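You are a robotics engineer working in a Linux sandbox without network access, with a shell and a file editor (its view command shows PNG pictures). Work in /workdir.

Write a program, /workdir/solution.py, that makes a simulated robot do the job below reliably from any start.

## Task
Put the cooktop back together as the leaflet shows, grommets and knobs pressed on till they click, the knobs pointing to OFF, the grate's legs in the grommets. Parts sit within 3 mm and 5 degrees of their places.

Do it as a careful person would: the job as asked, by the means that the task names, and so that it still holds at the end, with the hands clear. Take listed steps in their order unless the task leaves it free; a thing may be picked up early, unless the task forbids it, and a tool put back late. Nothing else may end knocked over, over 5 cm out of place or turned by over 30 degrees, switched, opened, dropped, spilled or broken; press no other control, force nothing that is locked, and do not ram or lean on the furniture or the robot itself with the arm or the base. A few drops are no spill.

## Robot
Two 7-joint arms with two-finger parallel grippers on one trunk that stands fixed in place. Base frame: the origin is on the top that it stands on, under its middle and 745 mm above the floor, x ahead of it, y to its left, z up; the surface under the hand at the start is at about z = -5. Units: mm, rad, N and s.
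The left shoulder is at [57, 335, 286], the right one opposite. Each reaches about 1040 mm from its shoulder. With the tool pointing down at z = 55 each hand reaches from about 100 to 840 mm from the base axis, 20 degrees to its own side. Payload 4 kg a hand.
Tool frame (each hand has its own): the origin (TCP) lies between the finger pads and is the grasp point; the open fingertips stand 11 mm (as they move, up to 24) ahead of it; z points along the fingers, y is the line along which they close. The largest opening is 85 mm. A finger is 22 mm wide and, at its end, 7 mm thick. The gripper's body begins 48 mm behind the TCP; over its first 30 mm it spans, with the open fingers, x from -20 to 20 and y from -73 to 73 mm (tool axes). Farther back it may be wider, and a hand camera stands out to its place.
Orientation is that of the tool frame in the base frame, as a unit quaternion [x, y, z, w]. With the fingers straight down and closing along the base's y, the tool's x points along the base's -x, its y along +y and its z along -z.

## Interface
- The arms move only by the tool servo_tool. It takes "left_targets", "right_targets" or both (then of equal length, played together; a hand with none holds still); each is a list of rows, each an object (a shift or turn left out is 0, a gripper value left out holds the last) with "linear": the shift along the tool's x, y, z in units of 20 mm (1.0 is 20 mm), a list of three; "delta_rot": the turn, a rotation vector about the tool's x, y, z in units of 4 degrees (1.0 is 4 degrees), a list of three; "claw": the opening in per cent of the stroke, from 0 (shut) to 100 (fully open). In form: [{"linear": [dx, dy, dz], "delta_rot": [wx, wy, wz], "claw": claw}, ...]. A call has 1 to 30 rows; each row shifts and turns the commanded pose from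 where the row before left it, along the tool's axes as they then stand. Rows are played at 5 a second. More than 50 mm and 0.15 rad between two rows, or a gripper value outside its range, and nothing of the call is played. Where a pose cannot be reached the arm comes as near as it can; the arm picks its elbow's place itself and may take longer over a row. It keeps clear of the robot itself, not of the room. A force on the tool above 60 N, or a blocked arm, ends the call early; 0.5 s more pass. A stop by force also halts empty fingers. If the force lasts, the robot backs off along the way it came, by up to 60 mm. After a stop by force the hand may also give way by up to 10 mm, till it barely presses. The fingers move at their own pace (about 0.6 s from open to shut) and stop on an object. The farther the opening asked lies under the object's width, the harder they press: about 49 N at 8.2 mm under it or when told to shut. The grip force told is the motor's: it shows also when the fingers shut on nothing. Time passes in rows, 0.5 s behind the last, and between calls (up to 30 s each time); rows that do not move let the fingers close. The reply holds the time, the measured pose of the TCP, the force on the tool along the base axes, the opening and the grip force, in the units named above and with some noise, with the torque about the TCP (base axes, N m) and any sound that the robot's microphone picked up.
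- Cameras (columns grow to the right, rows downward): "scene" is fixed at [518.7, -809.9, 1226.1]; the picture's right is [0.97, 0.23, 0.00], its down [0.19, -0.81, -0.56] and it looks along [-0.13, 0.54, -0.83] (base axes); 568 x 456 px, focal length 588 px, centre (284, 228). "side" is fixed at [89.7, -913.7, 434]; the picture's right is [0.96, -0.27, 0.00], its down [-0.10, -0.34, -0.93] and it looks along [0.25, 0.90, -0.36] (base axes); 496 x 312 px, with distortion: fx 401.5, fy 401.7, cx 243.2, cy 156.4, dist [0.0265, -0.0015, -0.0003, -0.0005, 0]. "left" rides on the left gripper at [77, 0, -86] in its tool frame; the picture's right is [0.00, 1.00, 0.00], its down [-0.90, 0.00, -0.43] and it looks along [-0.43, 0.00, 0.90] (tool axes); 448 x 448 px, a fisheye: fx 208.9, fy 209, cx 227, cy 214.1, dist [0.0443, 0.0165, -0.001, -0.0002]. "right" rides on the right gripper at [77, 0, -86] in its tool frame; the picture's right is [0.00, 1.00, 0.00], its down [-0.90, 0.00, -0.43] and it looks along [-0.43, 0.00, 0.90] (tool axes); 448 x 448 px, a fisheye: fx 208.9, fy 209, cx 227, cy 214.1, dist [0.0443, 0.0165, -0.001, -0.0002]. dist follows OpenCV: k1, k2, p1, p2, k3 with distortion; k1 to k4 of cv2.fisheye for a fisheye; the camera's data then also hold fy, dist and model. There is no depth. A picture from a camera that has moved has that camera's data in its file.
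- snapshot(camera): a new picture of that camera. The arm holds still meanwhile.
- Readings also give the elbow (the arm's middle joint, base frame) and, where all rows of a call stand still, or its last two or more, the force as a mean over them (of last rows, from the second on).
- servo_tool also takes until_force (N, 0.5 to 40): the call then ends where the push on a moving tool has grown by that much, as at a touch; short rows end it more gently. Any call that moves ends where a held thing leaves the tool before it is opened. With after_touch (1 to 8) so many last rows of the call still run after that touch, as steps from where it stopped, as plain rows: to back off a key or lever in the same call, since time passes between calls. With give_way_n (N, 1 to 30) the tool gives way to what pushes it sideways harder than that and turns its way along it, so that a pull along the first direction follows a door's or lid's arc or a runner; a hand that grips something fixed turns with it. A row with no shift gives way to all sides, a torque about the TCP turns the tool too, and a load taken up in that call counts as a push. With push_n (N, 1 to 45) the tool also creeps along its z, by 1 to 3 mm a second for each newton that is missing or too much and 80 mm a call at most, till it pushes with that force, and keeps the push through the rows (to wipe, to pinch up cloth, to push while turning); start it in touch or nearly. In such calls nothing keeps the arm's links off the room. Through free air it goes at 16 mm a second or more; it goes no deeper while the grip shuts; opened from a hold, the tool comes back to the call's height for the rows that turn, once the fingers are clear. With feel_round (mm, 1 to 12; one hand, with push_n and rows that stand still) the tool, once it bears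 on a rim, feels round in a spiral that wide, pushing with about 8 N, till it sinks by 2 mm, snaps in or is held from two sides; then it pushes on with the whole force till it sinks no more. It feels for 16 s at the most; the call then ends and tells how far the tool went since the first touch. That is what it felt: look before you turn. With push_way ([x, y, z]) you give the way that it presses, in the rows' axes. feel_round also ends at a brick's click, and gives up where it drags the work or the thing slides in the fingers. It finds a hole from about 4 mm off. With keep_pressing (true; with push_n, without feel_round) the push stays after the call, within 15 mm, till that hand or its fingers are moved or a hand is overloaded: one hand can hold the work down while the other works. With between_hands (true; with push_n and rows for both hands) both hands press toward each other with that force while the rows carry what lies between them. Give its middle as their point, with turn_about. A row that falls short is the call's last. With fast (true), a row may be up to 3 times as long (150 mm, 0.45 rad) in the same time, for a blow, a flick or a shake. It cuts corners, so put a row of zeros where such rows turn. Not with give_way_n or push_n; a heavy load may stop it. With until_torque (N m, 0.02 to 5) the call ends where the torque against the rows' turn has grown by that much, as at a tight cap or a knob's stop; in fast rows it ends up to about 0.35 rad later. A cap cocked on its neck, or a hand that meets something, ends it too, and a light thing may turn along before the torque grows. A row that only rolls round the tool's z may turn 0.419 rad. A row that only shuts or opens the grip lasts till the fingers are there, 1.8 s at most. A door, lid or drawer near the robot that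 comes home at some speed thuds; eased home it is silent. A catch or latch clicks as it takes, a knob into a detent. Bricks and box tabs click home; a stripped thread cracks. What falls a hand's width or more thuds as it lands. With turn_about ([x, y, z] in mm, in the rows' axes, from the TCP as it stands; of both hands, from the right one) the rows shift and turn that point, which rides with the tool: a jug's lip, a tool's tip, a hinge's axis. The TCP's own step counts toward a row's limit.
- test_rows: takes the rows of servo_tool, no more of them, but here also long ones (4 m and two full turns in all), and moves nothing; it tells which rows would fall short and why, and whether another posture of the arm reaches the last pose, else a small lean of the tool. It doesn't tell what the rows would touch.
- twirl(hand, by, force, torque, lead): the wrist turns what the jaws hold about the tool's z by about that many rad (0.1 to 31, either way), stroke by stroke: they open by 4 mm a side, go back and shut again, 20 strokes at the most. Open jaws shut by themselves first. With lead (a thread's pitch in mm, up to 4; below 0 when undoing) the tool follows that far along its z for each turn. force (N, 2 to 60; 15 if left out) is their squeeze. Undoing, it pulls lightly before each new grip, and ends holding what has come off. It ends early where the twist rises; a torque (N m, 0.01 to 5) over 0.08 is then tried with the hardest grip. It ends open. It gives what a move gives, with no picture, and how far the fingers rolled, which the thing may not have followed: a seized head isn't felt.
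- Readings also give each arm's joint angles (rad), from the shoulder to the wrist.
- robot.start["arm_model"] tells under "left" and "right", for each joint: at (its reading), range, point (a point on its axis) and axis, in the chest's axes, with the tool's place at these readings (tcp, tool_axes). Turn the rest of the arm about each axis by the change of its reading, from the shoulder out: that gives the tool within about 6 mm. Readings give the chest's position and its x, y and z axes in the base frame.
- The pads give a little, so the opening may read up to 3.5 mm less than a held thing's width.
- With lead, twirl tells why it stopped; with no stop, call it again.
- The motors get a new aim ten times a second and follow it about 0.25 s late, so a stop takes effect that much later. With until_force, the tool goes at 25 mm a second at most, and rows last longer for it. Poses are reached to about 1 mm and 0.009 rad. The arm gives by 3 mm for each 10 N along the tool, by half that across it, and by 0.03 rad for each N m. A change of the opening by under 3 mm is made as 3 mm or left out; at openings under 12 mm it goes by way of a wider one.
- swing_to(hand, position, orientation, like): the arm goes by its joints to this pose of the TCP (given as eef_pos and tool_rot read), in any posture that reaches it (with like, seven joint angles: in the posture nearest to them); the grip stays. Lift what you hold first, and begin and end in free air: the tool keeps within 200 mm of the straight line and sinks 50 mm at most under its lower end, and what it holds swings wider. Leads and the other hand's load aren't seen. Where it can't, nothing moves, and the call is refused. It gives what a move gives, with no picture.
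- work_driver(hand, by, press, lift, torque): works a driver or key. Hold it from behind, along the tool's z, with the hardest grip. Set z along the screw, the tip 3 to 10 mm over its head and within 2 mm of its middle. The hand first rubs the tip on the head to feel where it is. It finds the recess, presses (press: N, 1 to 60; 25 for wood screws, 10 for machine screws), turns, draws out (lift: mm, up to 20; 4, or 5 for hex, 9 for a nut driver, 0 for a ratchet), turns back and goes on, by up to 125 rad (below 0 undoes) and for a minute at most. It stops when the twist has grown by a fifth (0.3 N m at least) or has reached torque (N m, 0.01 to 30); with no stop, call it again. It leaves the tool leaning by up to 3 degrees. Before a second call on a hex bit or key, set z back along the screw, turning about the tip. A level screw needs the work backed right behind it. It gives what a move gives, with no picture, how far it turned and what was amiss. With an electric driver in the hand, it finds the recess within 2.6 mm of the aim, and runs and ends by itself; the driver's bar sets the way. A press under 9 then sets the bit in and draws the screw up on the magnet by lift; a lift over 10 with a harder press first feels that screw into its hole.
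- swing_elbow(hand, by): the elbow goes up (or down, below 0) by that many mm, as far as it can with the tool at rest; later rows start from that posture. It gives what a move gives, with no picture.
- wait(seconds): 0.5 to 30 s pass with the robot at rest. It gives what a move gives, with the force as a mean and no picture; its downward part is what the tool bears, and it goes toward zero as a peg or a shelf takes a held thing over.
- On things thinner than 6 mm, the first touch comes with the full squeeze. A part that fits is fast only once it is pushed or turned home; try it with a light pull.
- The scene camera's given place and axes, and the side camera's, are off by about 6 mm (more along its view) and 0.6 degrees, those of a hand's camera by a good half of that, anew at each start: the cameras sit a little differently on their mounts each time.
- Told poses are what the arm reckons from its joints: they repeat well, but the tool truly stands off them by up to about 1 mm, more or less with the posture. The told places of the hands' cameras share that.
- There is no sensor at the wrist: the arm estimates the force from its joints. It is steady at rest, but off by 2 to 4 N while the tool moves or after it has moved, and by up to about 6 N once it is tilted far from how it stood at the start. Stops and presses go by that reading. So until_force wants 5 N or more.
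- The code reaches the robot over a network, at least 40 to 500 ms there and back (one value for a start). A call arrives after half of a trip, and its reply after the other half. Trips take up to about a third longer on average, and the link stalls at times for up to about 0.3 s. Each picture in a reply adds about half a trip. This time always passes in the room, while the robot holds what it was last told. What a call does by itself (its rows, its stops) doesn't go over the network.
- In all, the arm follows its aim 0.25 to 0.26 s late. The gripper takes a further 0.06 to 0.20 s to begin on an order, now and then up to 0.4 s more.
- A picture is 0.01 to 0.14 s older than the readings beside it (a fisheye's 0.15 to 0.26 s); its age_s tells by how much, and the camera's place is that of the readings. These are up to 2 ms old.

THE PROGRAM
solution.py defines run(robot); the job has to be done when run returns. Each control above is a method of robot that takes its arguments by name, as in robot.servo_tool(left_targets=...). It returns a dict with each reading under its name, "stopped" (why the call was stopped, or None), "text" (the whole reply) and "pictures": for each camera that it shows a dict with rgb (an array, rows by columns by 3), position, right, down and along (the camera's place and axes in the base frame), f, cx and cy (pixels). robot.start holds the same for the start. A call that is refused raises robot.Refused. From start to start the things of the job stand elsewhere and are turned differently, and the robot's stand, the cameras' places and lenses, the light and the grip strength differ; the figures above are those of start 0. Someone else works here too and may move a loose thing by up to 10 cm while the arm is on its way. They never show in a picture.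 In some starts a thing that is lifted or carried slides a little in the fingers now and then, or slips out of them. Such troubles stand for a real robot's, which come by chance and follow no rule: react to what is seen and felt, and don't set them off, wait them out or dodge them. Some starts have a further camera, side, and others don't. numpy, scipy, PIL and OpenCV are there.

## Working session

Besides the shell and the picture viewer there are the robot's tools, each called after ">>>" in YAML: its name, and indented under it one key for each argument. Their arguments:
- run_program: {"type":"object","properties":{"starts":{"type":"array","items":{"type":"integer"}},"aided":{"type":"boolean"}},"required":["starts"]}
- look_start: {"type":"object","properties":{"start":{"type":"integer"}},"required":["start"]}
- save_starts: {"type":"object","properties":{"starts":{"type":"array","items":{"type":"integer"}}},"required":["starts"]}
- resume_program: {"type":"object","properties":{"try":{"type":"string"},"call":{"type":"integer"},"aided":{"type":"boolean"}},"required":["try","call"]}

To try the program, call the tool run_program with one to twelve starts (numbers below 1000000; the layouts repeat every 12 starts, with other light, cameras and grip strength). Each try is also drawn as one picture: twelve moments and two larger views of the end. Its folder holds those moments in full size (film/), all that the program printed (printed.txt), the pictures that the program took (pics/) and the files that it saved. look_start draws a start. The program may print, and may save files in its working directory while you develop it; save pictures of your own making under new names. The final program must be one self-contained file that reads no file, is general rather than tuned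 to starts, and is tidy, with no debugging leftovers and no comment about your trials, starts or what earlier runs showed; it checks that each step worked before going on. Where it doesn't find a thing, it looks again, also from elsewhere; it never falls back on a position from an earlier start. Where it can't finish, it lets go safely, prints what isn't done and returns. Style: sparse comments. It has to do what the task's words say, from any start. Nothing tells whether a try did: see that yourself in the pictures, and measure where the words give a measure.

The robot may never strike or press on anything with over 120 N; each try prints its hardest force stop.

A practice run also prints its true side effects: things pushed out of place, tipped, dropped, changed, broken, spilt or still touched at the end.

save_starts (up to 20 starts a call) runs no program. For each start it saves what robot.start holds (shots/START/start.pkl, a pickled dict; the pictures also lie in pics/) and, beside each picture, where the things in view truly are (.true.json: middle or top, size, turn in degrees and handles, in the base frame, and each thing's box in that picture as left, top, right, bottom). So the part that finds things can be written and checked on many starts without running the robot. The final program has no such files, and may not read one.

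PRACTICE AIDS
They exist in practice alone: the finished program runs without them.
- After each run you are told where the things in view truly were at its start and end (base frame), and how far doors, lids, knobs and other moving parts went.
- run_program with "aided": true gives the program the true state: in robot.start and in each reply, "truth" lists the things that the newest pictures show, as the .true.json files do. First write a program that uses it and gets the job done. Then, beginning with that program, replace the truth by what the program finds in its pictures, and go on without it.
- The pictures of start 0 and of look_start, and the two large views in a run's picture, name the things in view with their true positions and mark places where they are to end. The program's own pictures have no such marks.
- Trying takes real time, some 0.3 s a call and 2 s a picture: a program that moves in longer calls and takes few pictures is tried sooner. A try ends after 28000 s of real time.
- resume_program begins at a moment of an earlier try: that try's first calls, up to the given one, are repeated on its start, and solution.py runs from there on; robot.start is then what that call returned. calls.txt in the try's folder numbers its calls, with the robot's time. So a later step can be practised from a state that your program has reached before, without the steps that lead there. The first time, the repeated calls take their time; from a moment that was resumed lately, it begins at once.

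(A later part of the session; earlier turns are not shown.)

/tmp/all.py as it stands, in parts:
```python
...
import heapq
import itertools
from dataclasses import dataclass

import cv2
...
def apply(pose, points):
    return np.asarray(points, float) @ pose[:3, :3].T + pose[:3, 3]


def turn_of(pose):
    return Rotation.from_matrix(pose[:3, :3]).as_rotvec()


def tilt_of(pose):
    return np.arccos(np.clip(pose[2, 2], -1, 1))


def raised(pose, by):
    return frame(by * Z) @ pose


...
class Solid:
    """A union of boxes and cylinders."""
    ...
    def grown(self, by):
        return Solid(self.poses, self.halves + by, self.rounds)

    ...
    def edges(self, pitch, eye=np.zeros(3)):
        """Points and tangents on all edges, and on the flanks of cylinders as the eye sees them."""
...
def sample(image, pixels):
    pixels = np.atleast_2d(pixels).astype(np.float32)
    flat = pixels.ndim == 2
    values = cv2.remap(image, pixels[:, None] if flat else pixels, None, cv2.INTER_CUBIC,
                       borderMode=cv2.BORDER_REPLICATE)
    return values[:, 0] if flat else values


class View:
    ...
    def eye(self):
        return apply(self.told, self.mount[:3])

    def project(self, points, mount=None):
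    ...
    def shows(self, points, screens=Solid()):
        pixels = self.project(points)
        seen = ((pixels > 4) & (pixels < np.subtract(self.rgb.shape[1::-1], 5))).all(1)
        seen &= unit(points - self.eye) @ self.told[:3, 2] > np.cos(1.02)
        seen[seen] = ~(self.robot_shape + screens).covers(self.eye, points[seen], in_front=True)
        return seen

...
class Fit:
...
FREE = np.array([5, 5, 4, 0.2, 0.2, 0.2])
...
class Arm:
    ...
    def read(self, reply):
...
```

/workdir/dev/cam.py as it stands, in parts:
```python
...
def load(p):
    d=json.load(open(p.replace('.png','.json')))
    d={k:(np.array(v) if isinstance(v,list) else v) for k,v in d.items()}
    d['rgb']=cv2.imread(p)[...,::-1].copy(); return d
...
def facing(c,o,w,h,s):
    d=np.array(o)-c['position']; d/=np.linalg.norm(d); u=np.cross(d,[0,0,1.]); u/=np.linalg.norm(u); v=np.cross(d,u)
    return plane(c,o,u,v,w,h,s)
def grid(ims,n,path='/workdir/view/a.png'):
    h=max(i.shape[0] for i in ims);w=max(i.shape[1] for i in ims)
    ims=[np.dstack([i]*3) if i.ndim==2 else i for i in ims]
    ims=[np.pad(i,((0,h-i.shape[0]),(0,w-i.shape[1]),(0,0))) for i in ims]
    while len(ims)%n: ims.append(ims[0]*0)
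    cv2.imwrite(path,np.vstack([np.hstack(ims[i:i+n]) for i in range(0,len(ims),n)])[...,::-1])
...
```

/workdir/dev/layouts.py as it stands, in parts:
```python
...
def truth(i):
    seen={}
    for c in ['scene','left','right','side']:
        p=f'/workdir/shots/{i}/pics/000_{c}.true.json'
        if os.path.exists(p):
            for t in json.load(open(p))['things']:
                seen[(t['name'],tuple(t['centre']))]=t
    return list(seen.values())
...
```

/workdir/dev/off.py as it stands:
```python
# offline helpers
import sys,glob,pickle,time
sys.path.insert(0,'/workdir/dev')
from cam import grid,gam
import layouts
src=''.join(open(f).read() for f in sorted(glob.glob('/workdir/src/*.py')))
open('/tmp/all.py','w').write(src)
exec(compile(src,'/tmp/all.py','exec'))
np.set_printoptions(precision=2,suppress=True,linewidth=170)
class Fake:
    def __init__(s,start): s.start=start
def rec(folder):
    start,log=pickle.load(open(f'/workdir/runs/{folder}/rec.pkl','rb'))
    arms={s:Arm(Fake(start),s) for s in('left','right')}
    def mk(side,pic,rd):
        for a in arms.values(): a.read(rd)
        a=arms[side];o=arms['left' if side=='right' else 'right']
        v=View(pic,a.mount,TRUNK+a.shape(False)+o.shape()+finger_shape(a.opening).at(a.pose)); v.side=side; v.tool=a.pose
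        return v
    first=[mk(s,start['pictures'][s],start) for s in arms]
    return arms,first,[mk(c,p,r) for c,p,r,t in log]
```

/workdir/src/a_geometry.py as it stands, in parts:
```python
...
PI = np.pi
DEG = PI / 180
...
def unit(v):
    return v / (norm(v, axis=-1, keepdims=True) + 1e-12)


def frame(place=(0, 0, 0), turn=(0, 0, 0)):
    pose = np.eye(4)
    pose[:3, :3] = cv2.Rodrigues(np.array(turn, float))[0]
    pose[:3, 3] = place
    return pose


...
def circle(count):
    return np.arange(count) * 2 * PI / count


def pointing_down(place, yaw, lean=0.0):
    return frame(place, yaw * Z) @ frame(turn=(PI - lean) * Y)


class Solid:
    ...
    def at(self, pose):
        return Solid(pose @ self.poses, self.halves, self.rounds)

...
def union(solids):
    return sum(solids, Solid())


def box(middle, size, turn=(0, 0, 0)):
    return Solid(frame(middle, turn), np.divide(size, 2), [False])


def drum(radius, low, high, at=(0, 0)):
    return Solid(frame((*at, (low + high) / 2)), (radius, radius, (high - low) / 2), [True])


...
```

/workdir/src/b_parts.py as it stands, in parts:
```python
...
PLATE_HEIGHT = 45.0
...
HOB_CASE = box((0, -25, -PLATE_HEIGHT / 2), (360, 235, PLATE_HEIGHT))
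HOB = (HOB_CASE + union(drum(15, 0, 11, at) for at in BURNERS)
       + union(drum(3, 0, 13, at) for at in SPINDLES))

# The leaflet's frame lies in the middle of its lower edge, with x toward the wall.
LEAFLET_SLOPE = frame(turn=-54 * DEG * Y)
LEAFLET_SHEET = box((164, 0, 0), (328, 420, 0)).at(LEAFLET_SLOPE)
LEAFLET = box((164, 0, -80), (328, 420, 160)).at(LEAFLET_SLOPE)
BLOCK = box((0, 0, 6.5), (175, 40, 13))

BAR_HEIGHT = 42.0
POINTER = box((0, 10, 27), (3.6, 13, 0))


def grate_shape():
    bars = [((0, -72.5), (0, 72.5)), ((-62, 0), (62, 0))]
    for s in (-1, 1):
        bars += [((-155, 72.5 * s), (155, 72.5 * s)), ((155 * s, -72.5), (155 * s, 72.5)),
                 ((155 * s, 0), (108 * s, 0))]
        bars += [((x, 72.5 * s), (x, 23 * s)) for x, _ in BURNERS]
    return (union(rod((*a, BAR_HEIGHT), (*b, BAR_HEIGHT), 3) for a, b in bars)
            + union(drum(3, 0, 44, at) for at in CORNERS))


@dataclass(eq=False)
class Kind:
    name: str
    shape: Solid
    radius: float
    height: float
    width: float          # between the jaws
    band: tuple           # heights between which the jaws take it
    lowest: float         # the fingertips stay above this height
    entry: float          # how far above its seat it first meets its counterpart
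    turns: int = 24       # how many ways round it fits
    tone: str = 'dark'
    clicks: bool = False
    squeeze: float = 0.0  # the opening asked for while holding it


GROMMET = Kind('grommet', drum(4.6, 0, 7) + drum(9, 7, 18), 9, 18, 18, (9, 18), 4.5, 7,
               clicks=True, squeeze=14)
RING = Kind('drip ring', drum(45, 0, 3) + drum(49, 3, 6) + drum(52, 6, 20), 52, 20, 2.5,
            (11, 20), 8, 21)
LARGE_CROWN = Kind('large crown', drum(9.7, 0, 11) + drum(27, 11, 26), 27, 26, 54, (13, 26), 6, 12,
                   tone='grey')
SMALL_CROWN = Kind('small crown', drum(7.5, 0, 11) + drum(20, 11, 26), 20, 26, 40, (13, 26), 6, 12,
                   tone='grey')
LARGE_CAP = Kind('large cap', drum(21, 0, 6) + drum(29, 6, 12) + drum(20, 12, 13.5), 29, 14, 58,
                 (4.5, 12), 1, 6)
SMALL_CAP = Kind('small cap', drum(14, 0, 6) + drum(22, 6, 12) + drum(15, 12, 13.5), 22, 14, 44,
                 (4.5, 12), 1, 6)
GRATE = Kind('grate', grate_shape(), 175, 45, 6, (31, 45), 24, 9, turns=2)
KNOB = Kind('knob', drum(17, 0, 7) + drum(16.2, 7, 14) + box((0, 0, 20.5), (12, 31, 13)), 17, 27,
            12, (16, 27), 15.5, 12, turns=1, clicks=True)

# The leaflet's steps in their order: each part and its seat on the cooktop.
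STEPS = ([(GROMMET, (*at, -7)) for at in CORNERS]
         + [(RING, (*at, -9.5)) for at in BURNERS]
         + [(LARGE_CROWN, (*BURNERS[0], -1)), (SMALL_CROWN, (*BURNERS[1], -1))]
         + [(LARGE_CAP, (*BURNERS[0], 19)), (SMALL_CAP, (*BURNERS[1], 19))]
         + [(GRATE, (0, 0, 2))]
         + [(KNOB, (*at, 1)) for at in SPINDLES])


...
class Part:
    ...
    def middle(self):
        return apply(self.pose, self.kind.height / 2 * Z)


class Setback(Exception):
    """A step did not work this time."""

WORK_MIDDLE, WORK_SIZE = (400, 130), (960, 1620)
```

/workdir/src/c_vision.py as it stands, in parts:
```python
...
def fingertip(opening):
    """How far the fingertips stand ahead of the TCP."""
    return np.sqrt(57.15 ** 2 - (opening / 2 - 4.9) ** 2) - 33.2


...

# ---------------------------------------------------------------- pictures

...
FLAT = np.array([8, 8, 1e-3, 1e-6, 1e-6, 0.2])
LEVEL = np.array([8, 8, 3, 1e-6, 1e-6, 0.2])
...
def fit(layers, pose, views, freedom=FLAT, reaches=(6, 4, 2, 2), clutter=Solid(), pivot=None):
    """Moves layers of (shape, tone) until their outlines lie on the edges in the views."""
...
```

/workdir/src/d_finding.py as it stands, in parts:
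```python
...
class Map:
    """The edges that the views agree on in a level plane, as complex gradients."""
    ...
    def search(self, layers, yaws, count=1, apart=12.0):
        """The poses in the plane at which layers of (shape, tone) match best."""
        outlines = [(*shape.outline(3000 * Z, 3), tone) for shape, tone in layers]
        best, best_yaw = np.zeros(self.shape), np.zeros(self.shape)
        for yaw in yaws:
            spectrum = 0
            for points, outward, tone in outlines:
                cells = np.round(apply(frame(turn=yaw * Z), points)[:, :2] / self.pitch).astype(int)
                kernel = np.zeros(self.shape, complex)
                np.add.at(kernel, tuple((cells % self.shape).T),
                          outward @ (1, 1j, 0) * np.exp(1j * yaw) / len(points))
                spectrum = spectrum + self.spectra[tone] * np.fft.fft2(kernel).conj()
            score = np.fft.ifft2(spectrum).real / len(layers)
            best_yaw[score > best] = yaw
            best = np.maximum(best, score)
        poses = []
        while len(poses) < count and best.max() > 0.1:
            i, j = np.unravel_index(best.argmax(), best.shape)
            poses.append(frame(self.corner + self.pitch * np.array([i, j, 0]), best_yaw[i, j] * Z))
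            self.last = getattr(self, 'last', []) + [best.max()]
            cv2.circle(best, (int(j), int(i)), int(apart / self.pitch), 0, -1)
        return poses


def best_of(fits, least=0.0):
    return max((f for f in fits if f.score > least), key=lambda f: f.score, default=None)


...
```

```bash
cd /workdir && cat dev/exp1.py | head -80; ls runs/009_start12/pics | grep png | tr '\n' ' '; cat > dev/t.py <<'E'
from off import *
from cam import facing
cal=pickle.load(open('/tmp/cal.pkl','rb'))
ims=[]
for n,name in [(0,'small burner crown'),(0,'large burner crown'),(7,'small burner crown')]:
    arms,first,views=rec(f'010_start{n}')
    c=np.array([t for t in layouts.truth(n) if t['name']==name][0]['centre'])
    vs=sorted([v for v in first+views if v.shows(c[None])[0]],key=lambda v:norm(v.eye-c))[:7]
    row=[facing(v.picture,c,110,110,.5) for v in vs]
    ims+=row+[row[0]*0]*(7-len(row))
grid(ims,7)
E
cd dev && python t.py
```

```text
def run(robot):
    np.set_printoptions(precision=1,suppress=True,linewidth=200)
    L,R=Arm(robot,'left'),Arm(robot,'right')
    K={h:Kin(robot.start['arm_model'][h],np.array(robot.start['chest position'])) for h in ['left','right']}
    HOB={'left':np.array([306.6,27.57,35.76]),'right':np.array([307.26,27.67,36.18])}; Rh=Rot.from_euler('z',-86.48,degrees=True).as_matrix()
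    z0=-9.
    def sw(a,p,Rr):
        q=K[a.hand].ik(np.array(p),Rr,[0,.4,0,1.8,0,.9,1.5])
        a.take(robot.swing_to(hand=a.hand,position=list(map(float,p)),orientation=Rot.from_matrix(Rr).as_quat().tolist(),like=q.tolist())); extra(a)
    def extra(a):
        t=[l for l in a.r['text'].split('\n') if not l.startswith(('left_','right_','chest','clock','left joints','right joints'))]
        if t: print('     >>',' | '.join(t)[:400],[k for k in a.r if k not in robot.start and 'joints allow' not in k])
    def rep(s,a): print(s,Rh.T@(a.pos-HOB[a.hand]),'F',a.force,'w',a.width,a.r[a.hand+'_finger_force'],'t',a.r['clock']); extra(a)
    def mv(a,p,Rr=None,step=15,**k): a.play(a.rows(p,a.R if Rr is None else Rr,step),**k)
    def align(a,p):
        for i in range(5):
            mv(a,p)
            if np.abs(a.pos-p)[:2].max()<.4: break
    def find(a,name,near):
        return min([t for t in robot.snapshot(camera=a.hand)['truth'] if name in t['name']],key=lambda t:np.linalg.norm(np.array(t['centre'][:2])-near))
    def pick(a,name,near,yaw,z,w,c,off=[0,0],tilt=0):
        Rr=down(yaw,tilt); sw(a,np.r_[np.array(near)+off,z0+130],Rr); a.grip(w)
        for h in [40,15,0]:
            t=find(a,name,near); g=np.r_[np.array(t['centre'][:2])+off,z0+z]-Rr[:,2]*18; mv(a,g+[0,0,h])
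        a.grip(c); rep('grip '+name,a); o=a.pos-np.r_[t['centre'][:2],z0]; o=a.R.T@o; mv(a,g+[0,0,110]); rep('lift',a); return o
    def put(a,o,loc,yaw,above,push,feel=4,tilt=0):
        Rr=down(yaw,tilt); p=HOB[a.hand]+Rh@loc+Rr@o; print('   foot offset',Rh.T@Rr@o)
        sw(a,p+[0,0,above+60],Rr); a.snap(); align(a,p+[0,0,above]); rep('above',a); a.snap()
        mv(a,a.pos-[0,0,above+6],step=1.5,until_force=7); rep('touch',a)
        if push: a.play([{'linear':[0,0,0]}]*5,push_n=push,feel_round=feel,push_way=(a.R.T@[0,0,-1]).tolist()); rep('feel',a)
        a.snap()
    def off(a,w): a.grip(w); rep('open',a); mv(a,a.pos+[0,0,70]); extra(a)
    sw(R,[160,-612,330],down(-150))
    for near,loc,c,yaw,push in [([541,250],[-155,97.5],18,180,15),([139,135],[-155,-47.5],15,90,30),([443,232],[155,-47.5],0,93,45)]:
        o=pick(L,'grommet',near,yaw,16,40,c,tilt=0) if near[0]>200 else None
        if o is None: continue
        put(L,o,np.r_[loc,-7],90,10,push); p=L.pos.copy(); L.grip(35); mv(L,L.pos+[0,0,20]); L.grip(0); L.snap()
        mv(L,L.pos-[0,0,25],step=1.5,until_force=7); rep('top',L); L.play([{'linear':[0,0,0]}]*10,push_n=45); rep('press',L); off(L,50)
    t=things(robot,'knob')[0]
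    o=pick(L,'knob',[223,297],t['yaw']+90,22,35,0,tilt=0) if 0 else None
    sw(L,[160,612,330],down(150))
    o=pick(R,'knob',[223,297],t['yaw']+90,22,35,0)
    put(R,o,[-85,-87.8,1],3.5,15,20); p=R.pos.copy(); R.grip(35); mv(R,R.pos+[0,0,20]); R.grip(0); R.snap()
    mv(R,R.pos-[0,0,25],step=1.5,until_force=7); rep('top',R); R.play([{'linear':[0,0,0]}]*10,push_n=45); rep('press',R); off(R,50)
    o=pick(R,'drip ring',[406,-376],180,18,30,0,off=[0,-51]); put(R,o,[85,25,-10],180,25,8); off(R,15)
    o=pick(R,'small burner crown',[122,-221],60,22,70,0,tilt=-28); put(R,o,[85,25,1],120,14,10,tilt=-28); off(R,70)
    o=pick(R,'small burner cap',[624,-294],180,10,70,0); put(R,o,[85,25,21],180,9,10); off(R,70)
    o=pick(R,'large burner crown',[67,-76],120,22,80,0); put(R,o,[-85,25,1],120,14,10); off(R,80)
    o=pick(R,'large burner cap',[381,-230],90,8,85,0); put(R,o,[-85,25,21],120,9,10); off(R,85)
    sw(R,[160,-612,330],down(-150))
    a=np.radians(12); o=pick(L,'pan grate',[379,490],102,50,35,0,off=np.array([np.sin(a),-np.cos(a)])*17); L.take(robot.wait(seconds=1)); rep('weigh',L); print(L.r['left_moment']); L.snap()
    put(L,o,[0,25,2],93.5,13,0); off(L,30); L.snap()
000_left.png 000_right.png 000_scene.png 000_side.png 005_left.png 007_left.png 010_left.png 016_left.png 021_left.png 026_left.png 030_left.png 039_left.png 042_left.png 044_left.png 050_left.png 057_left.png 062_left.png 066_left.png 078_right.png 080_right.png 082_right.png 089_right.png 092_right.png 096_right.png 100_right.png 109_right.png 111_right.png 113_right.png 119_right.png 125_right.png 130_right.png 136_right.png 138_right.png 140_right.png 146_right.png 148_right.png 152_right.png 157_right.png 160_right.png 162_right.png 167_right.png 174_right.png 177_right.png 183_right.png 185_right.png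 187_right.png 193_right.png 195_right.png 199_right.png 204_right.png 206_right.png 208_right.png 214_right.png 217_right.png 221_right.png 227_left.png 230_left.png 232_left.png 237_left.png 239_left.png 244_left.png 247_left.png 250_left.png 
```

View /workdir/view/a.png

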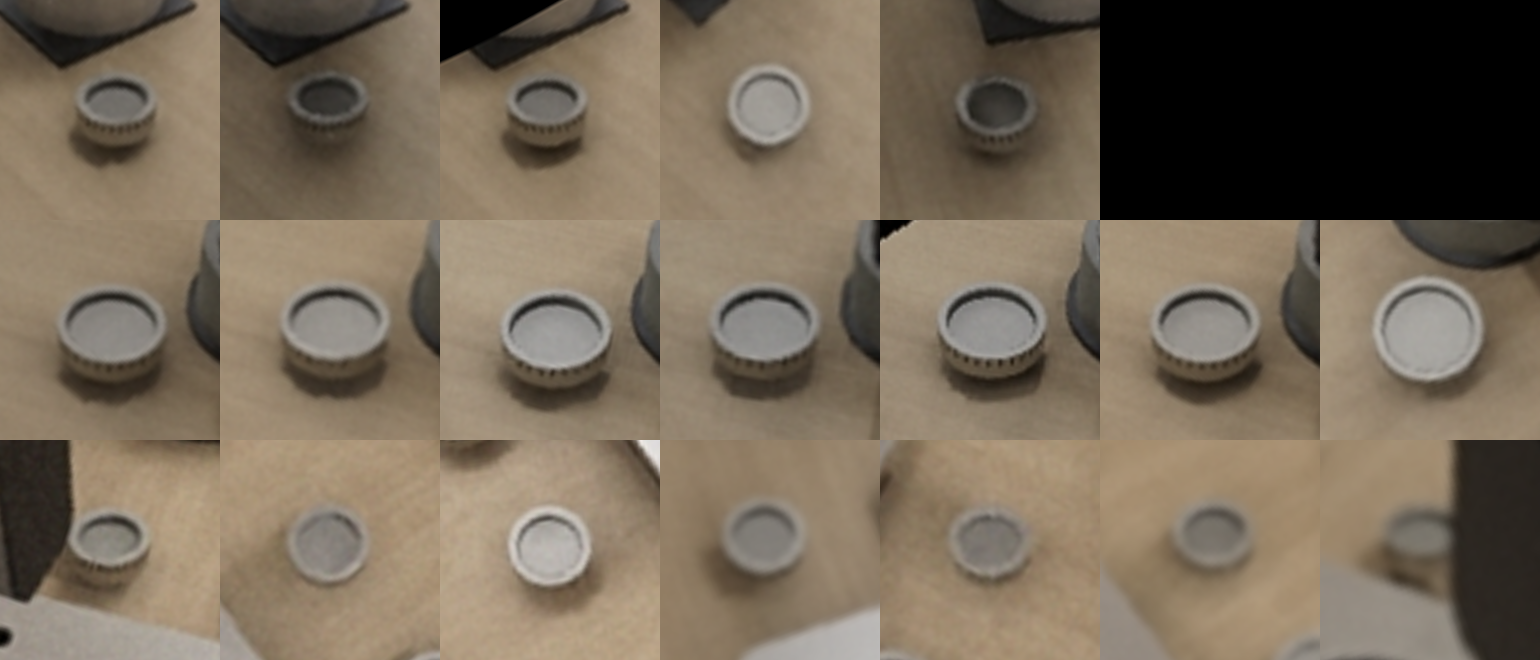

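```bash
cd /workdir && python -c "
from dev.cam import *
n='007_left 021_left 030_left 082_right 092_right 111_right 125_right 140_right 148_right 162_right 174_right 195_right'.split()
grid([gam(load(f'runs/009_start12/pics/{i}.png')['rgb'],.7) for i in n],4)"
```

```text
(no output)
```

View /workdir/view/a.png

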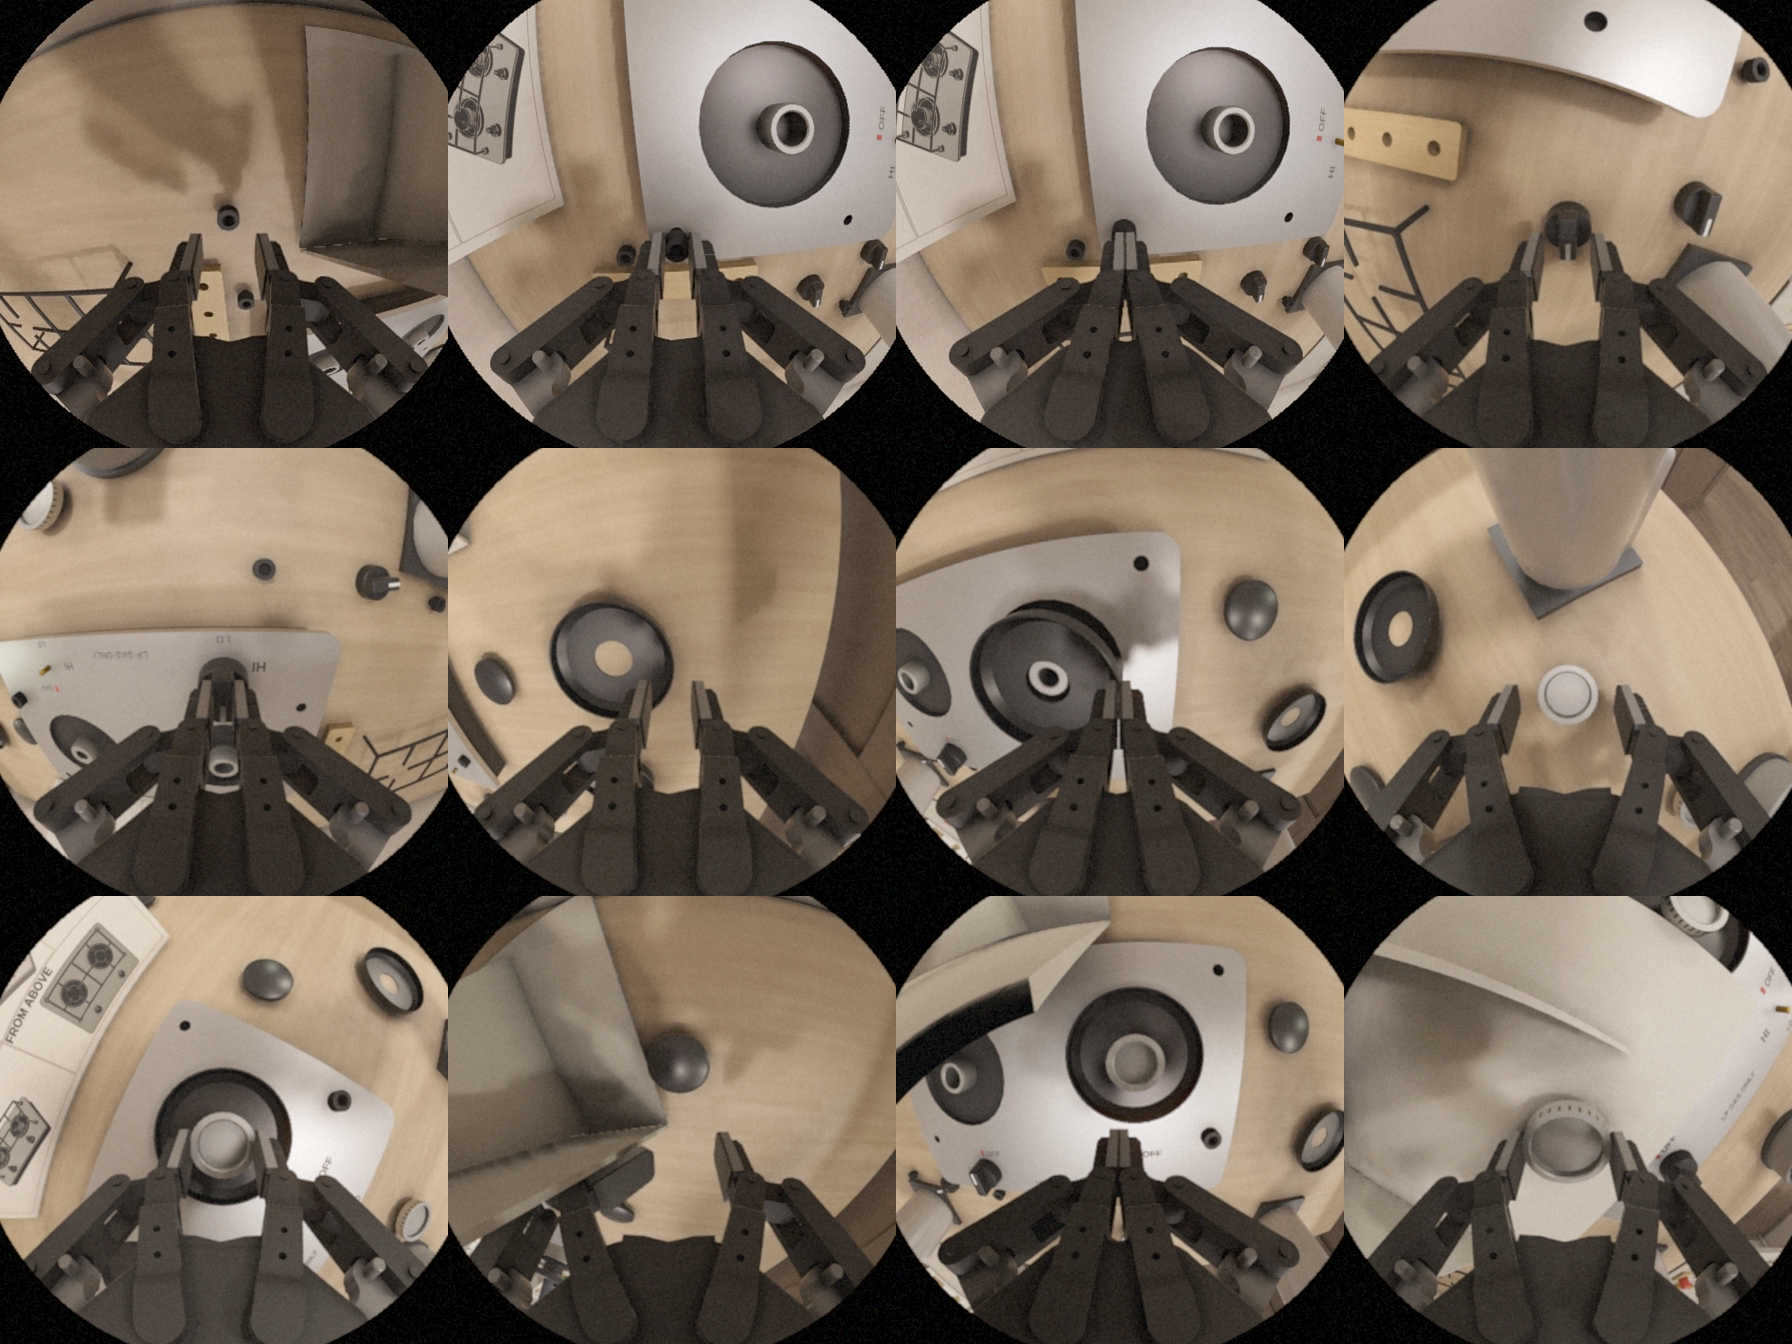

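```bash
cd /workdir && python - <<'E'
s=open('src/b_parts.py').read()
i=s.index('# The leaflet\'s frame lies'); j=s.index('BAR_HEIGHT = 42.0')
s=s[:i]+'''# The leaflet's frame lies in the middle of its lower edge, with x toward the wall.
LEAFLET_SLOPE = frame(turn=-54 * DEG * Y)
LEAFLET_FOOT = box((20, 0, 0), (40, 420, 0))
LEAFLET_SHEET = box((164, 0, 0), (328, 420, 0)).at(LEAFLET_SLOPE)
LEAFLET = box((164, 0, -80), (328, 420, 160)).at(LEAFLET_SLOPE)
BLOCK = box((0, 0, 6.5), (175, 40, 13))
BLOCK_LOOKS = [(box((0, 0, 13), (175, 40, 0)), 'bright'),
               (union(drum(5, 13, 13, (x, 0)) for x in (-63, -21, 21, 63)), 'dark')]

# The table's frame lies at its far right corner, between the wall and a counter.
TABLE_CORNER = box((-350, 600, 0), (700, 1200, 0))
TABLE = box((0, 0, -50), (4000, 4000, 100))
OFF_TABLE = (box((290, 600, 0), (600, 3000, 20)) + box((-500, -280, 0), (1400, 600, 20))
             + box((-1090, 600, 0), (600, 3000, 20)))
WALL_AND_COUNTER = box((100, 600, 500), (200, 3000, 1600)) + box((-500, -320, 0), (1400, 600, 350))
WORK_MIDDLE, WORK_SIZE = (400, 130), (960, 1620)

'''+s[j:]
i=s.index('@dataclass(eq=False)\nclass Kind'); j=s.index("# The leaflet's steps")
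s=s[:i]+'''@dataclass(eq=False)
class Grip:
    pose: np.ndarray  # of the tool, in the part's frame
    width: float
    cost: float


def grips(width, tip, lowest, yaws=circle(24), aside=0.0, along=(0,), cost=0.0, most_lean=60):
    """Grips with the fingertips at a height, or higher where a corner would sink below lowest."""
    found = []
    for yaw, x, degrees in itertools.product(yaws, along, range(-most_lean, most_lean + 1, 15)):
        lean = degrees * DEG
        height = max(tip, lowest + 11 * abs(np.sin(lean)))
        for beyond in (5, 0) if abs(degrees) > 15 else (5,):
            tips = pointing_down((x + beyond * np.sin(lean), aside, height), 0, lean)
            found.append(Grip(frame(turn=yaw * Z) @ tips @ frame(-fingertip(width) * Z), width,
                              cost + abs(lean) + 2 * lean ** 2 + 0.5 * (beyond == 0)))
    return found


@dataclass(eq=False)
class Kind:
    name: str
    shape: Solid
    radius: float
    height: float
    entry: float          # how far above its seat it first meets its counterpart
    grips: list
    tilts: tuple = (0, 180)  # in which it can rest, in degrees
    turns: int = 24       # how many ways round it fits
    top: tuple = ()       # what shows of a shiny part, whose sides mirror their surroundings
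    clicks: bool = False
    squeeze: float = 0.0  # the opening asked for while holding it

    @property
    def looks(self):
        return self.top or [(self.shape, 'dark')]


def crown(name, radius, stem):
    return Kind(name, drum(stem, 0, 11) + drum(radius, 11, 26), radius, 26, 12,
                grips(2 * radius, 13, 6), tilts=(0, 36, 180),
                top=((drum(radius, 26, 26), 'grey'), (drum(radius - 5, 26, 26), 'dark')))


def cap(name, radius):
    shape = drum(radius - 8, 0, 6) + drum(radius, 6, 12) + drum(0.7 * radius, 12, 13.5)
    return Kind(name, shape, radius, 14, 6, grips(2 * radius, 4, 1.5))


GROMMET = Kind('grommet', drum(4.6, 0, 7) + drum(9, 7, 18), 9, 18, 7, grips(18, 9, 4.5),
               tilts=(0, 92, 180), clicks=True, squeeze=13.5)
RING = Kind('drip ring', drum(45, 0, 3) + drum(49, 3, 6) + drum(52, 6, 20), 52, 20, 21,
            grips(2.5, 11.5, 10.5, aside=51, most_lean=30)
            + grips(2.5, 11.5, 10.5, aside=-51, most_lean=30))
LARGE_CROWN, SMALL_CROWN = crown('large crown', 27, 9.7), crown('small crown', 20, 7.5)
LARGE_CAP, SMALL_CAP = cap('large cap', 29), cap('small cap', 22)
GRATE = Kind('grate', grate_shape(), 175, 45, 9,
             grips(6, 31, 24, circle(4), along=(-19, 19), most_lean=45), tilts=(0,), turns=2)
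KNOB = Kind('knob', drum(17, 0, 7) + drum(16.2, 7, 14) + box((0, 0, 20.5), (12, 31, 13)), 17, 27,
            12, grips(12, 15.5, 15, (PI / 2, -PI / 2), most_lean=45) + grips(34, 4, 2, cost=2.0),
            tilts=(0, 110, 180), turns=1, clicks=True)

'''+s[j:]
s=s.replace("WORK_MIDDLE, WORK_SIZE = (400, 130), (960, 1620)\n","",2) if False else s
s=s[:s.rindex("WORK_MIDDLE, WORK_SIZE")]
open('src/b_parts.py','w').write(s)
# move the hand section ahead of the parts
c=open('src/c_vision.py').read()
k=c.index('# ---------------------------------------------------------------- pictures')
open('src/ab_hand.py','w').write(c[:k]); open('src/c_vision.py','w').write(c[k:])
E
mv src/a_geometry.py src/aa_geometry.py
cat > dev/t.py <<'E'
from off import *
from cam import plane
cal=pickle.load(open('/tmp/cal.pkl','rb'))
ims=[]
for n in (0,2,9):
    arms,first,views=rec(f'010_start{n}')
    mounts,hob,tb,_=cal[n]
    for s in arms: arms[s].mount[:]=mounts[s]
    t=[t for t in layouts.truth(n) if t['name']=='grommet block'][0]
    P=frame((*t['centre'][:2],hob[2,3]-45),t['yaw']*DEG*Z)
    V=[v for v in first+views if unit(v.eye-P[:3,3])[2]>.8]
    print([ (inv(P)@fit([(drum(5,13,13),'dark')],P@frame((x,0,0)),V,LEVEL).pose)[:3,3] for x in(-63,-21,21,63)])
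    for name,k in(('large burner crown',27),('small burner crown',20)):
        t=[t for t in layouts.truth(n) if t['name']==name][0]
        P=frame((*t['centre'][:2],hob[2,3]-45));V=[v for v in first+views if unit(v.eye-P[:3,3])[2]>.6]
        print(name,[round(fit([(drum(k-d,26,26),'dark')],P,V,FLAT,(2,2)).score,2) for d in(3,3.5,4,4.5,5,5.5,6)],[round(fit([(drum(k-d,26,26),'grey')],P,V,FLAT,(2,2)).score,2) for d in(-1,-.5,0,.5,1)])
E
cd dev; python t.py | sed 's/np.float64//g'
```

```text
[array([-63.69,  -0.21,  28.75]), array([-23.92,  -1.01,   0.24]), array([22.64, -0.52,  1.37]), array([60.16,  0.44, 15.87])]
large burner crown [(0.72), (0.74), (0.71), (0.64), (0.55), (0.48), (0.44)] [(0.95), (0.94), (0.86), (0.73), (0.59)]
small burner crown [(0.75), (0.8), (0.81), (0.79), (0.73), (0.65), (0.58)] [(0.9), (0.92), (0.89), (0.81), (0.71)]
[array([-61.04,   8.75,   0.67]), array([-23.01,   1.41,  -0.33]), array([23.83, -1.95,  0.32]), array([63.,  0.,  0.])]
large burner crown [(0.66), (0.7), (0.69), (0.64), (0.56), (0.49), (0.43)] [(0.91), (0.93), (0.88), (0.78), (0.65)]
small burner crown [(0.78), (0.85), (0.87), (0.83), (0.74), (0.64), (0.55)] [(0.88), (0.93), (0.91), (0.84), (0.73)]
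[array([-65.76,  10.03,  -0.93]), array([-24.02,   2.4 ,  -0.66]), array([23.79, -0.34,  0.38]), array([40.75, -9.37,  1.48])]
large burner crown [(0.57), (0.57), (0.55), (0.5), (0.47), (0.45), (0.43)] [(0.91), (0.92), (0.89), (0.81), (0.71)]
small burner crown [(0.71), (0.75), (0.73), (0.66), (0.56), (0.48), (0.45)] [(0.88), (0.89), (0.84), (0.72), (0.58)]
```

```bash
cd /workdir && sed -i "s/top=((drum(radius, 26, 26), 'grey'), (drum(radius - 5, 26, 26), 'dark')))/top=((drum(radius + 0.5, 26, 26), 'grey'), (drum(radius - 3.8, 26, 26), 'dark')))/; s/(-63, -21, 21, 63)/(-69, -23, 23, 69)/" src/b_parts.py && cat > dev/t.py <<'E'
from off import *
from cam import plane,facing
cal=pickle.load(open('/tmp/cal.pkl','rb'))
ims=[]
for n in (0,2,9,8):
    arms,first,views=rec(f'010_start{n}')
    mounts,hob,tb,_=cal[n]
    for s in arms: arms[s].mount[:]=mounts[s]
    t=[t for t in layouts.truth(n) if t['name']=='grommet block'][0]
    P=frame((*t['centre'][:2],hob[2,3]-45),t['yaw']*DEG*Z)
    V=[v for v in first+views if unit(v.eye-P[:3,3])[2]>.8]
    print(t['size'],[ (inv(P)@fit([(drum(5,13,13),'dark')],P@frame((x,0,0)),V,FLAT,(3,2)).pose)[:2,3] for x in(-69,-23,23,69)])
E
cd dev; python t.py | sed 's/np.float64//g'
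```

```text
[40.0, 175.0, 13.0] [array([-70.21,  -0.22]), array([-23.9 ,  -0.43]), array([22.85, -0.29]), array([67.4 , -0.26])]
[40.0, 175.0, 13.0] [array([-69.67,   3.73]), array([-23.01,   1.03]), array([23.8 , -1.45]), array([69.,  0.])]
[40.0, 175.0, 13.0] [array([-70.11,  -3.79]), array([-24.09,   1.15]), array([23.76, -0.39]), array([74.52, -0.81])]
[40.0, 175.0, 13.0] [array([-69.,  -0.]), array([-23.81,  -0.13]), array([23.97,  0.15]), array([68.28, -0.29])]
```

```bash
cd /workdir/dev && sed -i "s/t\['yaw'\]\*DEG\*Z/(t['yaw']+90)*DEG*Z/; s/(-69,-23,23,69)/(-63,-21,21,63)/; s/FLAT,(3,2)/FLAT,(5,3,2)/" t.py && python t.py | sed 's/np.float64//g'
```

```text
[40.0, 175.0, 13.0] [array([-67.45,   0.69]), array([-22.27,   0.61]), array([22.64,  0.12]), array([67.63, -0.03])]
[40.0, 175.0, 13.0] [array([-67.09,  -0.51]), array([-21.94,  -0.49]), array([23.15, -0.68]), array([68.23, -0.66])]
[40.0, 175.0, 13.0] [array([-67.6 ,  -0.15]), array([-22.59,   0.17]), array([22.56,  0.58]), array([67.54,  0.84])]
[40.0, 175.0, 13.0] [array([-67.58,   0.11]), array([-22.46,  -0.1 ]), array([19.48, -2.96]), array([67.47, -0.57])]
```

```bash
cd /workdir && sed -i "s/(-69, -23, 23, 69)/(-67.5, -22.5, 22.5, 67.5)/" src/b_parts.py && python - <<'E'
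import re
s=open('src/b_parts.py').read()
s=s.replace('''    @property
    def looks(self):
        return self.top or [(self.shape, 'dark')]
''','''    marks: tuple = ()

    def looks(self, pose=np.eye(4)):
        """The layers of (shape, tone) by which it is seen."""
        if pose[2, 2] < 0.3:
            return [(self.shape, 'grey' if self.shiny else 'dark')]
        return self.marks if self.shiny else [(self.shape, 'dark'), *self.marks]

    def resting(self, place, yaw=0.0, tilt=0.0):
        """Its pose with the middle over a place on which it rests."""
        pose = frame(turn=yaw * Z) @ frame(turn=tilt * DEG * X) @ frame(-self.height / 2 * Z)
        return raised(frame(place) @ pose, -self.shape.at(pose).edges(3)[0][:, 2].min())
''')
s=s.replace("    top: tuple = ()       # what shows of a shiny part, whose sides mirror their surroundings\n","    shiny: bool = False   # its sides mirror their surroundings, so only its marks show\n")
s=s.replace("tilts=(0, 36, 180),\n                top=(","tilts=(0, 36, 180), shiny=True,\n                marks=(")
s=s.replace("tilts=(0, 110, 180), turns=1, clicks=True)","tilts=(0, 110, 180), turns=1, clicks=True, marks=((POINTER, 'bright'),))")
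open('src/b_parts.py','w').write(s)
s=open('src/aa_geometry.py').read()
s=s.replace("import itertools\n","import itertools\nfrom collections import Counter\n")
s=s.rstrip()+'''


def balls_at(pose, balls):
    return np.c_[apply(pose, balls[:, :3]), balls[:, 3]]


'''
open('src/aa_geometry.py','w').write(s)
s=open('src/d_finding.py').read()
s=s.replace("            self.last = getattr(self, 'last', []) + [best.max()]\n","")
s+='''def nearest_views(views, place, screens, count=5):
    steep = [v for v in views if unit(v.eye - place)[2] > 0.5 and v.shows(place[None], screens)[0]]
    return sorted(steep, key=lambda v: norm(v.eye - place))[:count]


def turned_to_pointer(pose, views):
    """Turns a knob's pose about its axis until the pointer lies on the white stripe."""
    stripes = np.array([[(x, y, 27) for y in range(6, 15, 2)] for x in (-4.5, 0, 4.5)])

    def contrast(trial):
        light = np.array([sample(v.tones['dark'], v.project(apply(trial, stripes))) for v in views])
        return (light[:, 1] - np.maximum(light[:, 0], light[:, 2])).mean()

    return max((pose @ frame(turn=yaw * Z) for yaw in circle(90)), key=contrast)


class Scene:
    """Where everything stands."""

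    def __init__(self, hob):
        self.hob = hob
        self.loose, self.mounted = [], []
        self.leaflet = self.block = self.off_table = Solid()
        self.furniture = NOT_YET_SEEN

    @property
    def level(self):
        return self.hob[2, 3] - PLATE_HEIGHT

    def parts(self, without=None):
        return union(part.solid for part in self.loose + self.mounted if part is not without)

    def things(self, without=None):
        return HOB.at(self.hob) + self.block + self.parts(without)

    def table(self):
        return TABLE.at(frame(self.level * Z))

    def screens(self, height):
        """What may hide a thing at that height."""
        return self.leaflet + (HOB_CASE.at(self.hob) if height < self.hob[2, 3] else Solid())

    def missing(self):
        return (Counter(kind for kind, _ in STEPS)
                - Counter(part.kind for part in self.loose + self.mounted))

    def find_furniture(self, views):
        def plane(screens, height=0, pitch=5):
            return Map(views, (*WORK_MIDDLE, self.level + height), WORK_SIZE,
                       (case + screens).grown(4), pitch)

        case = HOB_CASE.at(self.hob)
        corners = plane(Solid()).search([(TABLE_CORNER, 'warm'), (TABLE_CORNER, 'bright')],
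                                        np.arange(-16, 16, 0.5) * DEG)
        if not corners:
            raise Setback('the edges of the table were not seen')
        self.off_table = OFF_TABLE.at(corners[0])
        guesses = plane(self.off_table).search([(LEAFLET_FOOT, 'grey')],
                                               np.arange(-30, 30, 1.5) * DEG, 3, 30)
        leaflet = best_of((fit([(LEAFLET_SHEET, 'grey')], guess, views, FLAT, (10, 6, 4, 3), case)
                           for guess in guesses), 0.15)
        if not leaflet:
            raise Setback('the leaflet was not seen')
        self.leaflet = LEAFLET.at(leaflet.pose)
        self.furniture = self.leaflet.grown(4) + WALL_AND_COUNTER.at(corners[0]).grown(10)
        guesses = plane(self.off_table + self.leaflet, 13, 2.5).search(BLOCK_LOOKS, circle(72)[:36], 3)
        block = best_of((fit(BLOCK_LOOKS, raised(guess, -13), views, FLAT, (3, 2, 2))
                         for guess in guesses), 0.25)
        self.block = BLOCK.at(block.pose) if block else Solid()
        note('furniture', corner=corners[0], leaflet=leaflet, block=block)  # dev

    def refit(self, part, views, freedom=FLAT, reaches=(5, 3, 2)):
        screens = self.screens(part.middle[2])
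        if part.kind is not GRATE:
            views = nearest_views(views, part.middle, screens)
        if not views:
            return Fit(part.pose, 0, 0)
        clutter, pose, layers = screens + self.parts(part), part.pose, part.kind.looks(part.pose)
        if part.kind is KNOB and len(layers) > 1:
            pose = fit(layers[:1], pose, views, freedom, reaches, clutter).pose
            pose, reaches = turned_to_pointer(pose, views), (2, 2)
        return fit(layers, pose, views, freedom, reaches, clutter)

    def settle(self, part, views):
        """Finds out how a part rests; an unusual way has to fit clearly better."""
        def tried(pose, freedom, handicap):
            part.pose = pose
            found = self.refit(part, views, freedom)
            return Fit(found.pose, found.score * min(1, found.seen) - handicap, found.seen)

        kind, first = part.kind, part.pose
        floor = self.hob[2, 3] if part.middle[2] > self.hob[2, 3] else self.level
        place = np.r_[part.middle[:2], floor]
        fits = [tried(first, FLAT, 0.05 * (tilt_of(first) > 0.01 or abs(first[2, 3] - floor) > 2))]
        if kind is not GRATE and fits[0].score > 0.2:
            for tilt in kind.tilts:
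                fits += [tried(kind.resting(place, yaw, tilt), FLAT, 0.05 * (tilt > 0))
                         for yaw in circle(8 if tilt % 180 else 1)]
        fits.append(tried(fits[0].pose, LEVEL, 0.06))
        for _ in range(2):
            fits.append(tried(best_of(fits, -1).pose, FREE, 0.12))
        best = best_of(fits, -1)
        part.pose = best.pose
        return best.score

    def forget_moved(self, views):
        """Drops the parts that are no longer where they were, and returns them."""
        fits = {part: self.refit(part, views) for part in self.loose}
        gone = [part for part, found in fits.items() if found.seen > 0.7 and found.score < 0.35]
        self.loose = [part for part in self.loose if part not in gone]
        return gone

    def find_parts(self, views, floor, middle=WORK_MIDDLE, size=WORK_SIZE):
        """Looks for the missing parts on the table or on the plate."""
        planes, candidates = {}, []
        for kind, count in self.missing().items():
            height = BAR_HEIGHT if kind is GRATE else kind.height if kind.shiny else 12
            if height not in planes:
                planes[height] = Map(views, (*middle[:2], floor + height), size,
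                                     self.screens(floor + 1).grown(2)
                                     + self.off_table.at(frame((floor + height - self.level) * Z)))
            yaws = circle(144)[:72] if kind is GRATE else [0]
            for guess in planes[height].search(kind.looks()[:1], yaws, count + 3, 1.2 * kind.radius):
                part = Part(kind, raised(guess, -height))
                candidates.append((self.settle(part, views), part))
        for score, part in sorted(candidates, key=lambda c: -c[0]):
            free = all(GRATE in (part.kind, other.kind) or norm(part.middle - other.middle)
                       > 0.7 * (part.kind.radius + other.kind.radius)
                       for other in self.loose + self.mounted)
            note('candidate', part=part, score=score, taken=score > 0.5 and free and part.kind in self.missing(), free=free)  # dev
            if score > 0.5 and free and part.kind in self.missing():
                self.loose.append(part)


'''
open('src/d_finding.py','w').write(s)
s=open('src/b_parts.py').read()
s=s.replace("WORK_MIDDLE, WORK_SIZE =","NOT_YET_SEEN = box((0, 0, 0), (3000, 3000, 560)) + box((750, 0, 500), (200, 3000, 1600))\nWORK_MIDDLE, WORK_SIZE =")
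open('src/b_parts.py','w').write(s)
E
cat > dev/t.py <<'E'
from off import *
import off
cal=pickle.load(open('/tmp/cal.pkl','rb'))
NAMES={'grate grommet':GROMMET,'drip ring':RING,'large burner crown':LARGE_CROWN,'small burner crown':SMALL_CROWN,'large burner cap':LARGE_CAP,'small burner cap':SMALL_CAP,'gas knob':KNOB,'pan grate':GRATE}
def note(w,**k):
    if w=='furniture':
        t=[t for t in T if t['name']=='grommet block'][0]
        print(n,k['corner'][:2,3],'leaf %.2f'%k['leaflet'].score,'block %.2f'%k['block'].score,k['block'].pose[:2,3]-t['centre'][:2]);print('   ',end='')
    else:
        p=k['part'];t=min((t for t in T if NAMES.get(t['name']) is p.kind),key=lambda t:norm(p.middle-t['centre']));d=norm(p.middle-t['centre'])
        if k['taken']: print(f"{p.kind.name[0]+p.kind.name[-2:]}{k['score']*100:.0f}"+(f" ERR {d:.1f} tilt {tilt_of(p.pose)/DEG:.0f}/{t['tilt']}" if d>2.5 or abs(tilt_of(p.pose)/DEG-t['tilt'])>5 else '')+(f"({(turn_of(p.pose)[2]/DEG-t['yaw']+180)%360-180:.0f})" if p.kind is KNOB else ''),end=' ')
        elif k['score']>.42 and (d>6 or k['free']): print(f"[{p.kind.name}{k['score']*100:.0f}{'F' if k['free'] else ''}]",end=' ')
off.note=note
for n in list(range(11))+[23]:
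    arms,first,views=rec(f'010_start{n}')
    T=layouts.truth(n)
    mounts,hob,tb,_=cal[n]
    for s in arms: arms[s].mount[:]=mounts[s]
    V=first+views;t0=time.time()
    sc=Scene(hob);sc.find_furniture(V);sc.find_parts(V,sc.level)
    print([k.name for k in sc.missing()],round(time.time()-t0))
E
cd dev; python t.py
```

```text
0 [ 755. -565.] leaf 0.52 block 0.85 [-0.   0.2]
   get96 get95 lap92 gte91 sap90 get88 swn87 get85 kob83(1) kob82(-0) lwn81 dng80 dng75 [small crown63F] [large crown50] [small cap49] [grommet44F] [small cap43] [] 23
1 [ 790. -575.] leaf 0.50 block 0.88 [ 0.73 -0.86]
   get97 get94 gte93 lwn91 swn89 sap87 kob85(-5) get85 get85 lap81 kob77(0) dng72 [small crown71F] dng68 [small cap66F] [grommet55] [grommet50] [large crown49] [large cap46F] [] 25
2 [ 740. -495.] leaf 0.51 block 0.87 [ 0.82 -0.42]
   get96 get96 get96 get95 gte93 sap90 lap88 swn88 kob85 ERR 10.9 tilt 0/0(1) dng83 kob82(-7) lwn79 dng78 [small cap68F] [small cap50] [grommet43] [] 27
3 [ 745. -385.] leaf 0.52 block 0.83 [ 0.39 -0.15]
   get94 lap93 get92 get88 get88 gte88 sap87 dng85 lwn84 kob81(1) dng81 kob79 ERR 14.1 tilt 0/0(1) swn78 [small crown63F] [small cap60F] [grommet60F] [small cap45] [large crown43] [] 24
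4 [ 695. -475.] leaf 0.63 block 0.84 [0.11 0.09]
   get96 get94 lap91 gte91 get89 get89 swn87 kob84(2) sap84 kob84(-2) lwn83 dng82 [small cap82F] dng68 [small cap62F] [grommet61] [small cap45] [small crown43] [] 26
5 [ 695. -625.] leaf 0.50 block 0.82 [-0.64 -0.06]
   get97 get96 get93 gte92 swn91 sap87 lap86 kob84 ERR 14.1 tilt 0/0(0) get84 kob82(4) lwn78 dng70 dng68 [small cap65F] [small crown61F] [small cap51] [] 25
6 [ 735. -545.] leaf 0.52 block 0.88 [ 0.05 -0.45]
   get98 get98 get97 get97 lap94 gte92 sap90 kob86(-1) dng84 dng83 swn83 lwn83 kob83(2) [small cap44] [grommet43] [] 23
7 [ 680. -485.] leaf 0.56 block 0.85 [0.02 0.24]
   get97 get95 lap94 get93 sap92 gte91 kob88(-0) swn86 kob86(2) get84 lwn80 [small cap79F] dng77 dng75 [small cap72F] [small crown57F] [grommet55] [knob52F] [small cap44] [grommet44] [grommet43] [] 25
8 [ 790. -590.] leaf 0.48 block 0.76 [ 0.05 -0.13]
   get95 get94 get94 swn92 gte92 lap90 get88 sap88 lwn87 kob85(0) kob83(-3) dng79 [small cap75F] dng74 [large crown74] [small cap64F] [large crown47] [grommet47] [small crown45] [small cap44] [grommet44F] [] 23
9 [ 750. -490.] leaf 0.48 block 0.86 [0.19 0.4 ]
   get97 get96 gte94 get94 lap92 swn90 sap89 get87 kob82(2) kob82(0) lwn78 dng73 dng73 [small cap62F] [small cap45] [] 21
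10 [ 760. -480.] leaf 0.52 block 0.86 [ 0.82 -0.87]
   get95 get95 lap94 get93 gte91 get90 sap90 swn89 kob84(4) dng84 dng79 lwn77 kob76(-0) [small cap68F] [small crown66F] [grommet56] [large crown51] [small cap46] [grommet45] [grommet43F] [] 23
23 [ 795. -525.] leaf 0.46 block 0.81 [-0.04  0.08]
   get96 get96 get92 gte91 sap91 lap90 kob87 ERR 13.8 tilt 0/0(1) swn87 kob84(4) lwn79 dng78 dng71 [small cap70F] [small cap69F] [small cap69F] get64 [grommet59] [large cap54F] [grommet51] [knob48F] [large cap46] [] 22
```

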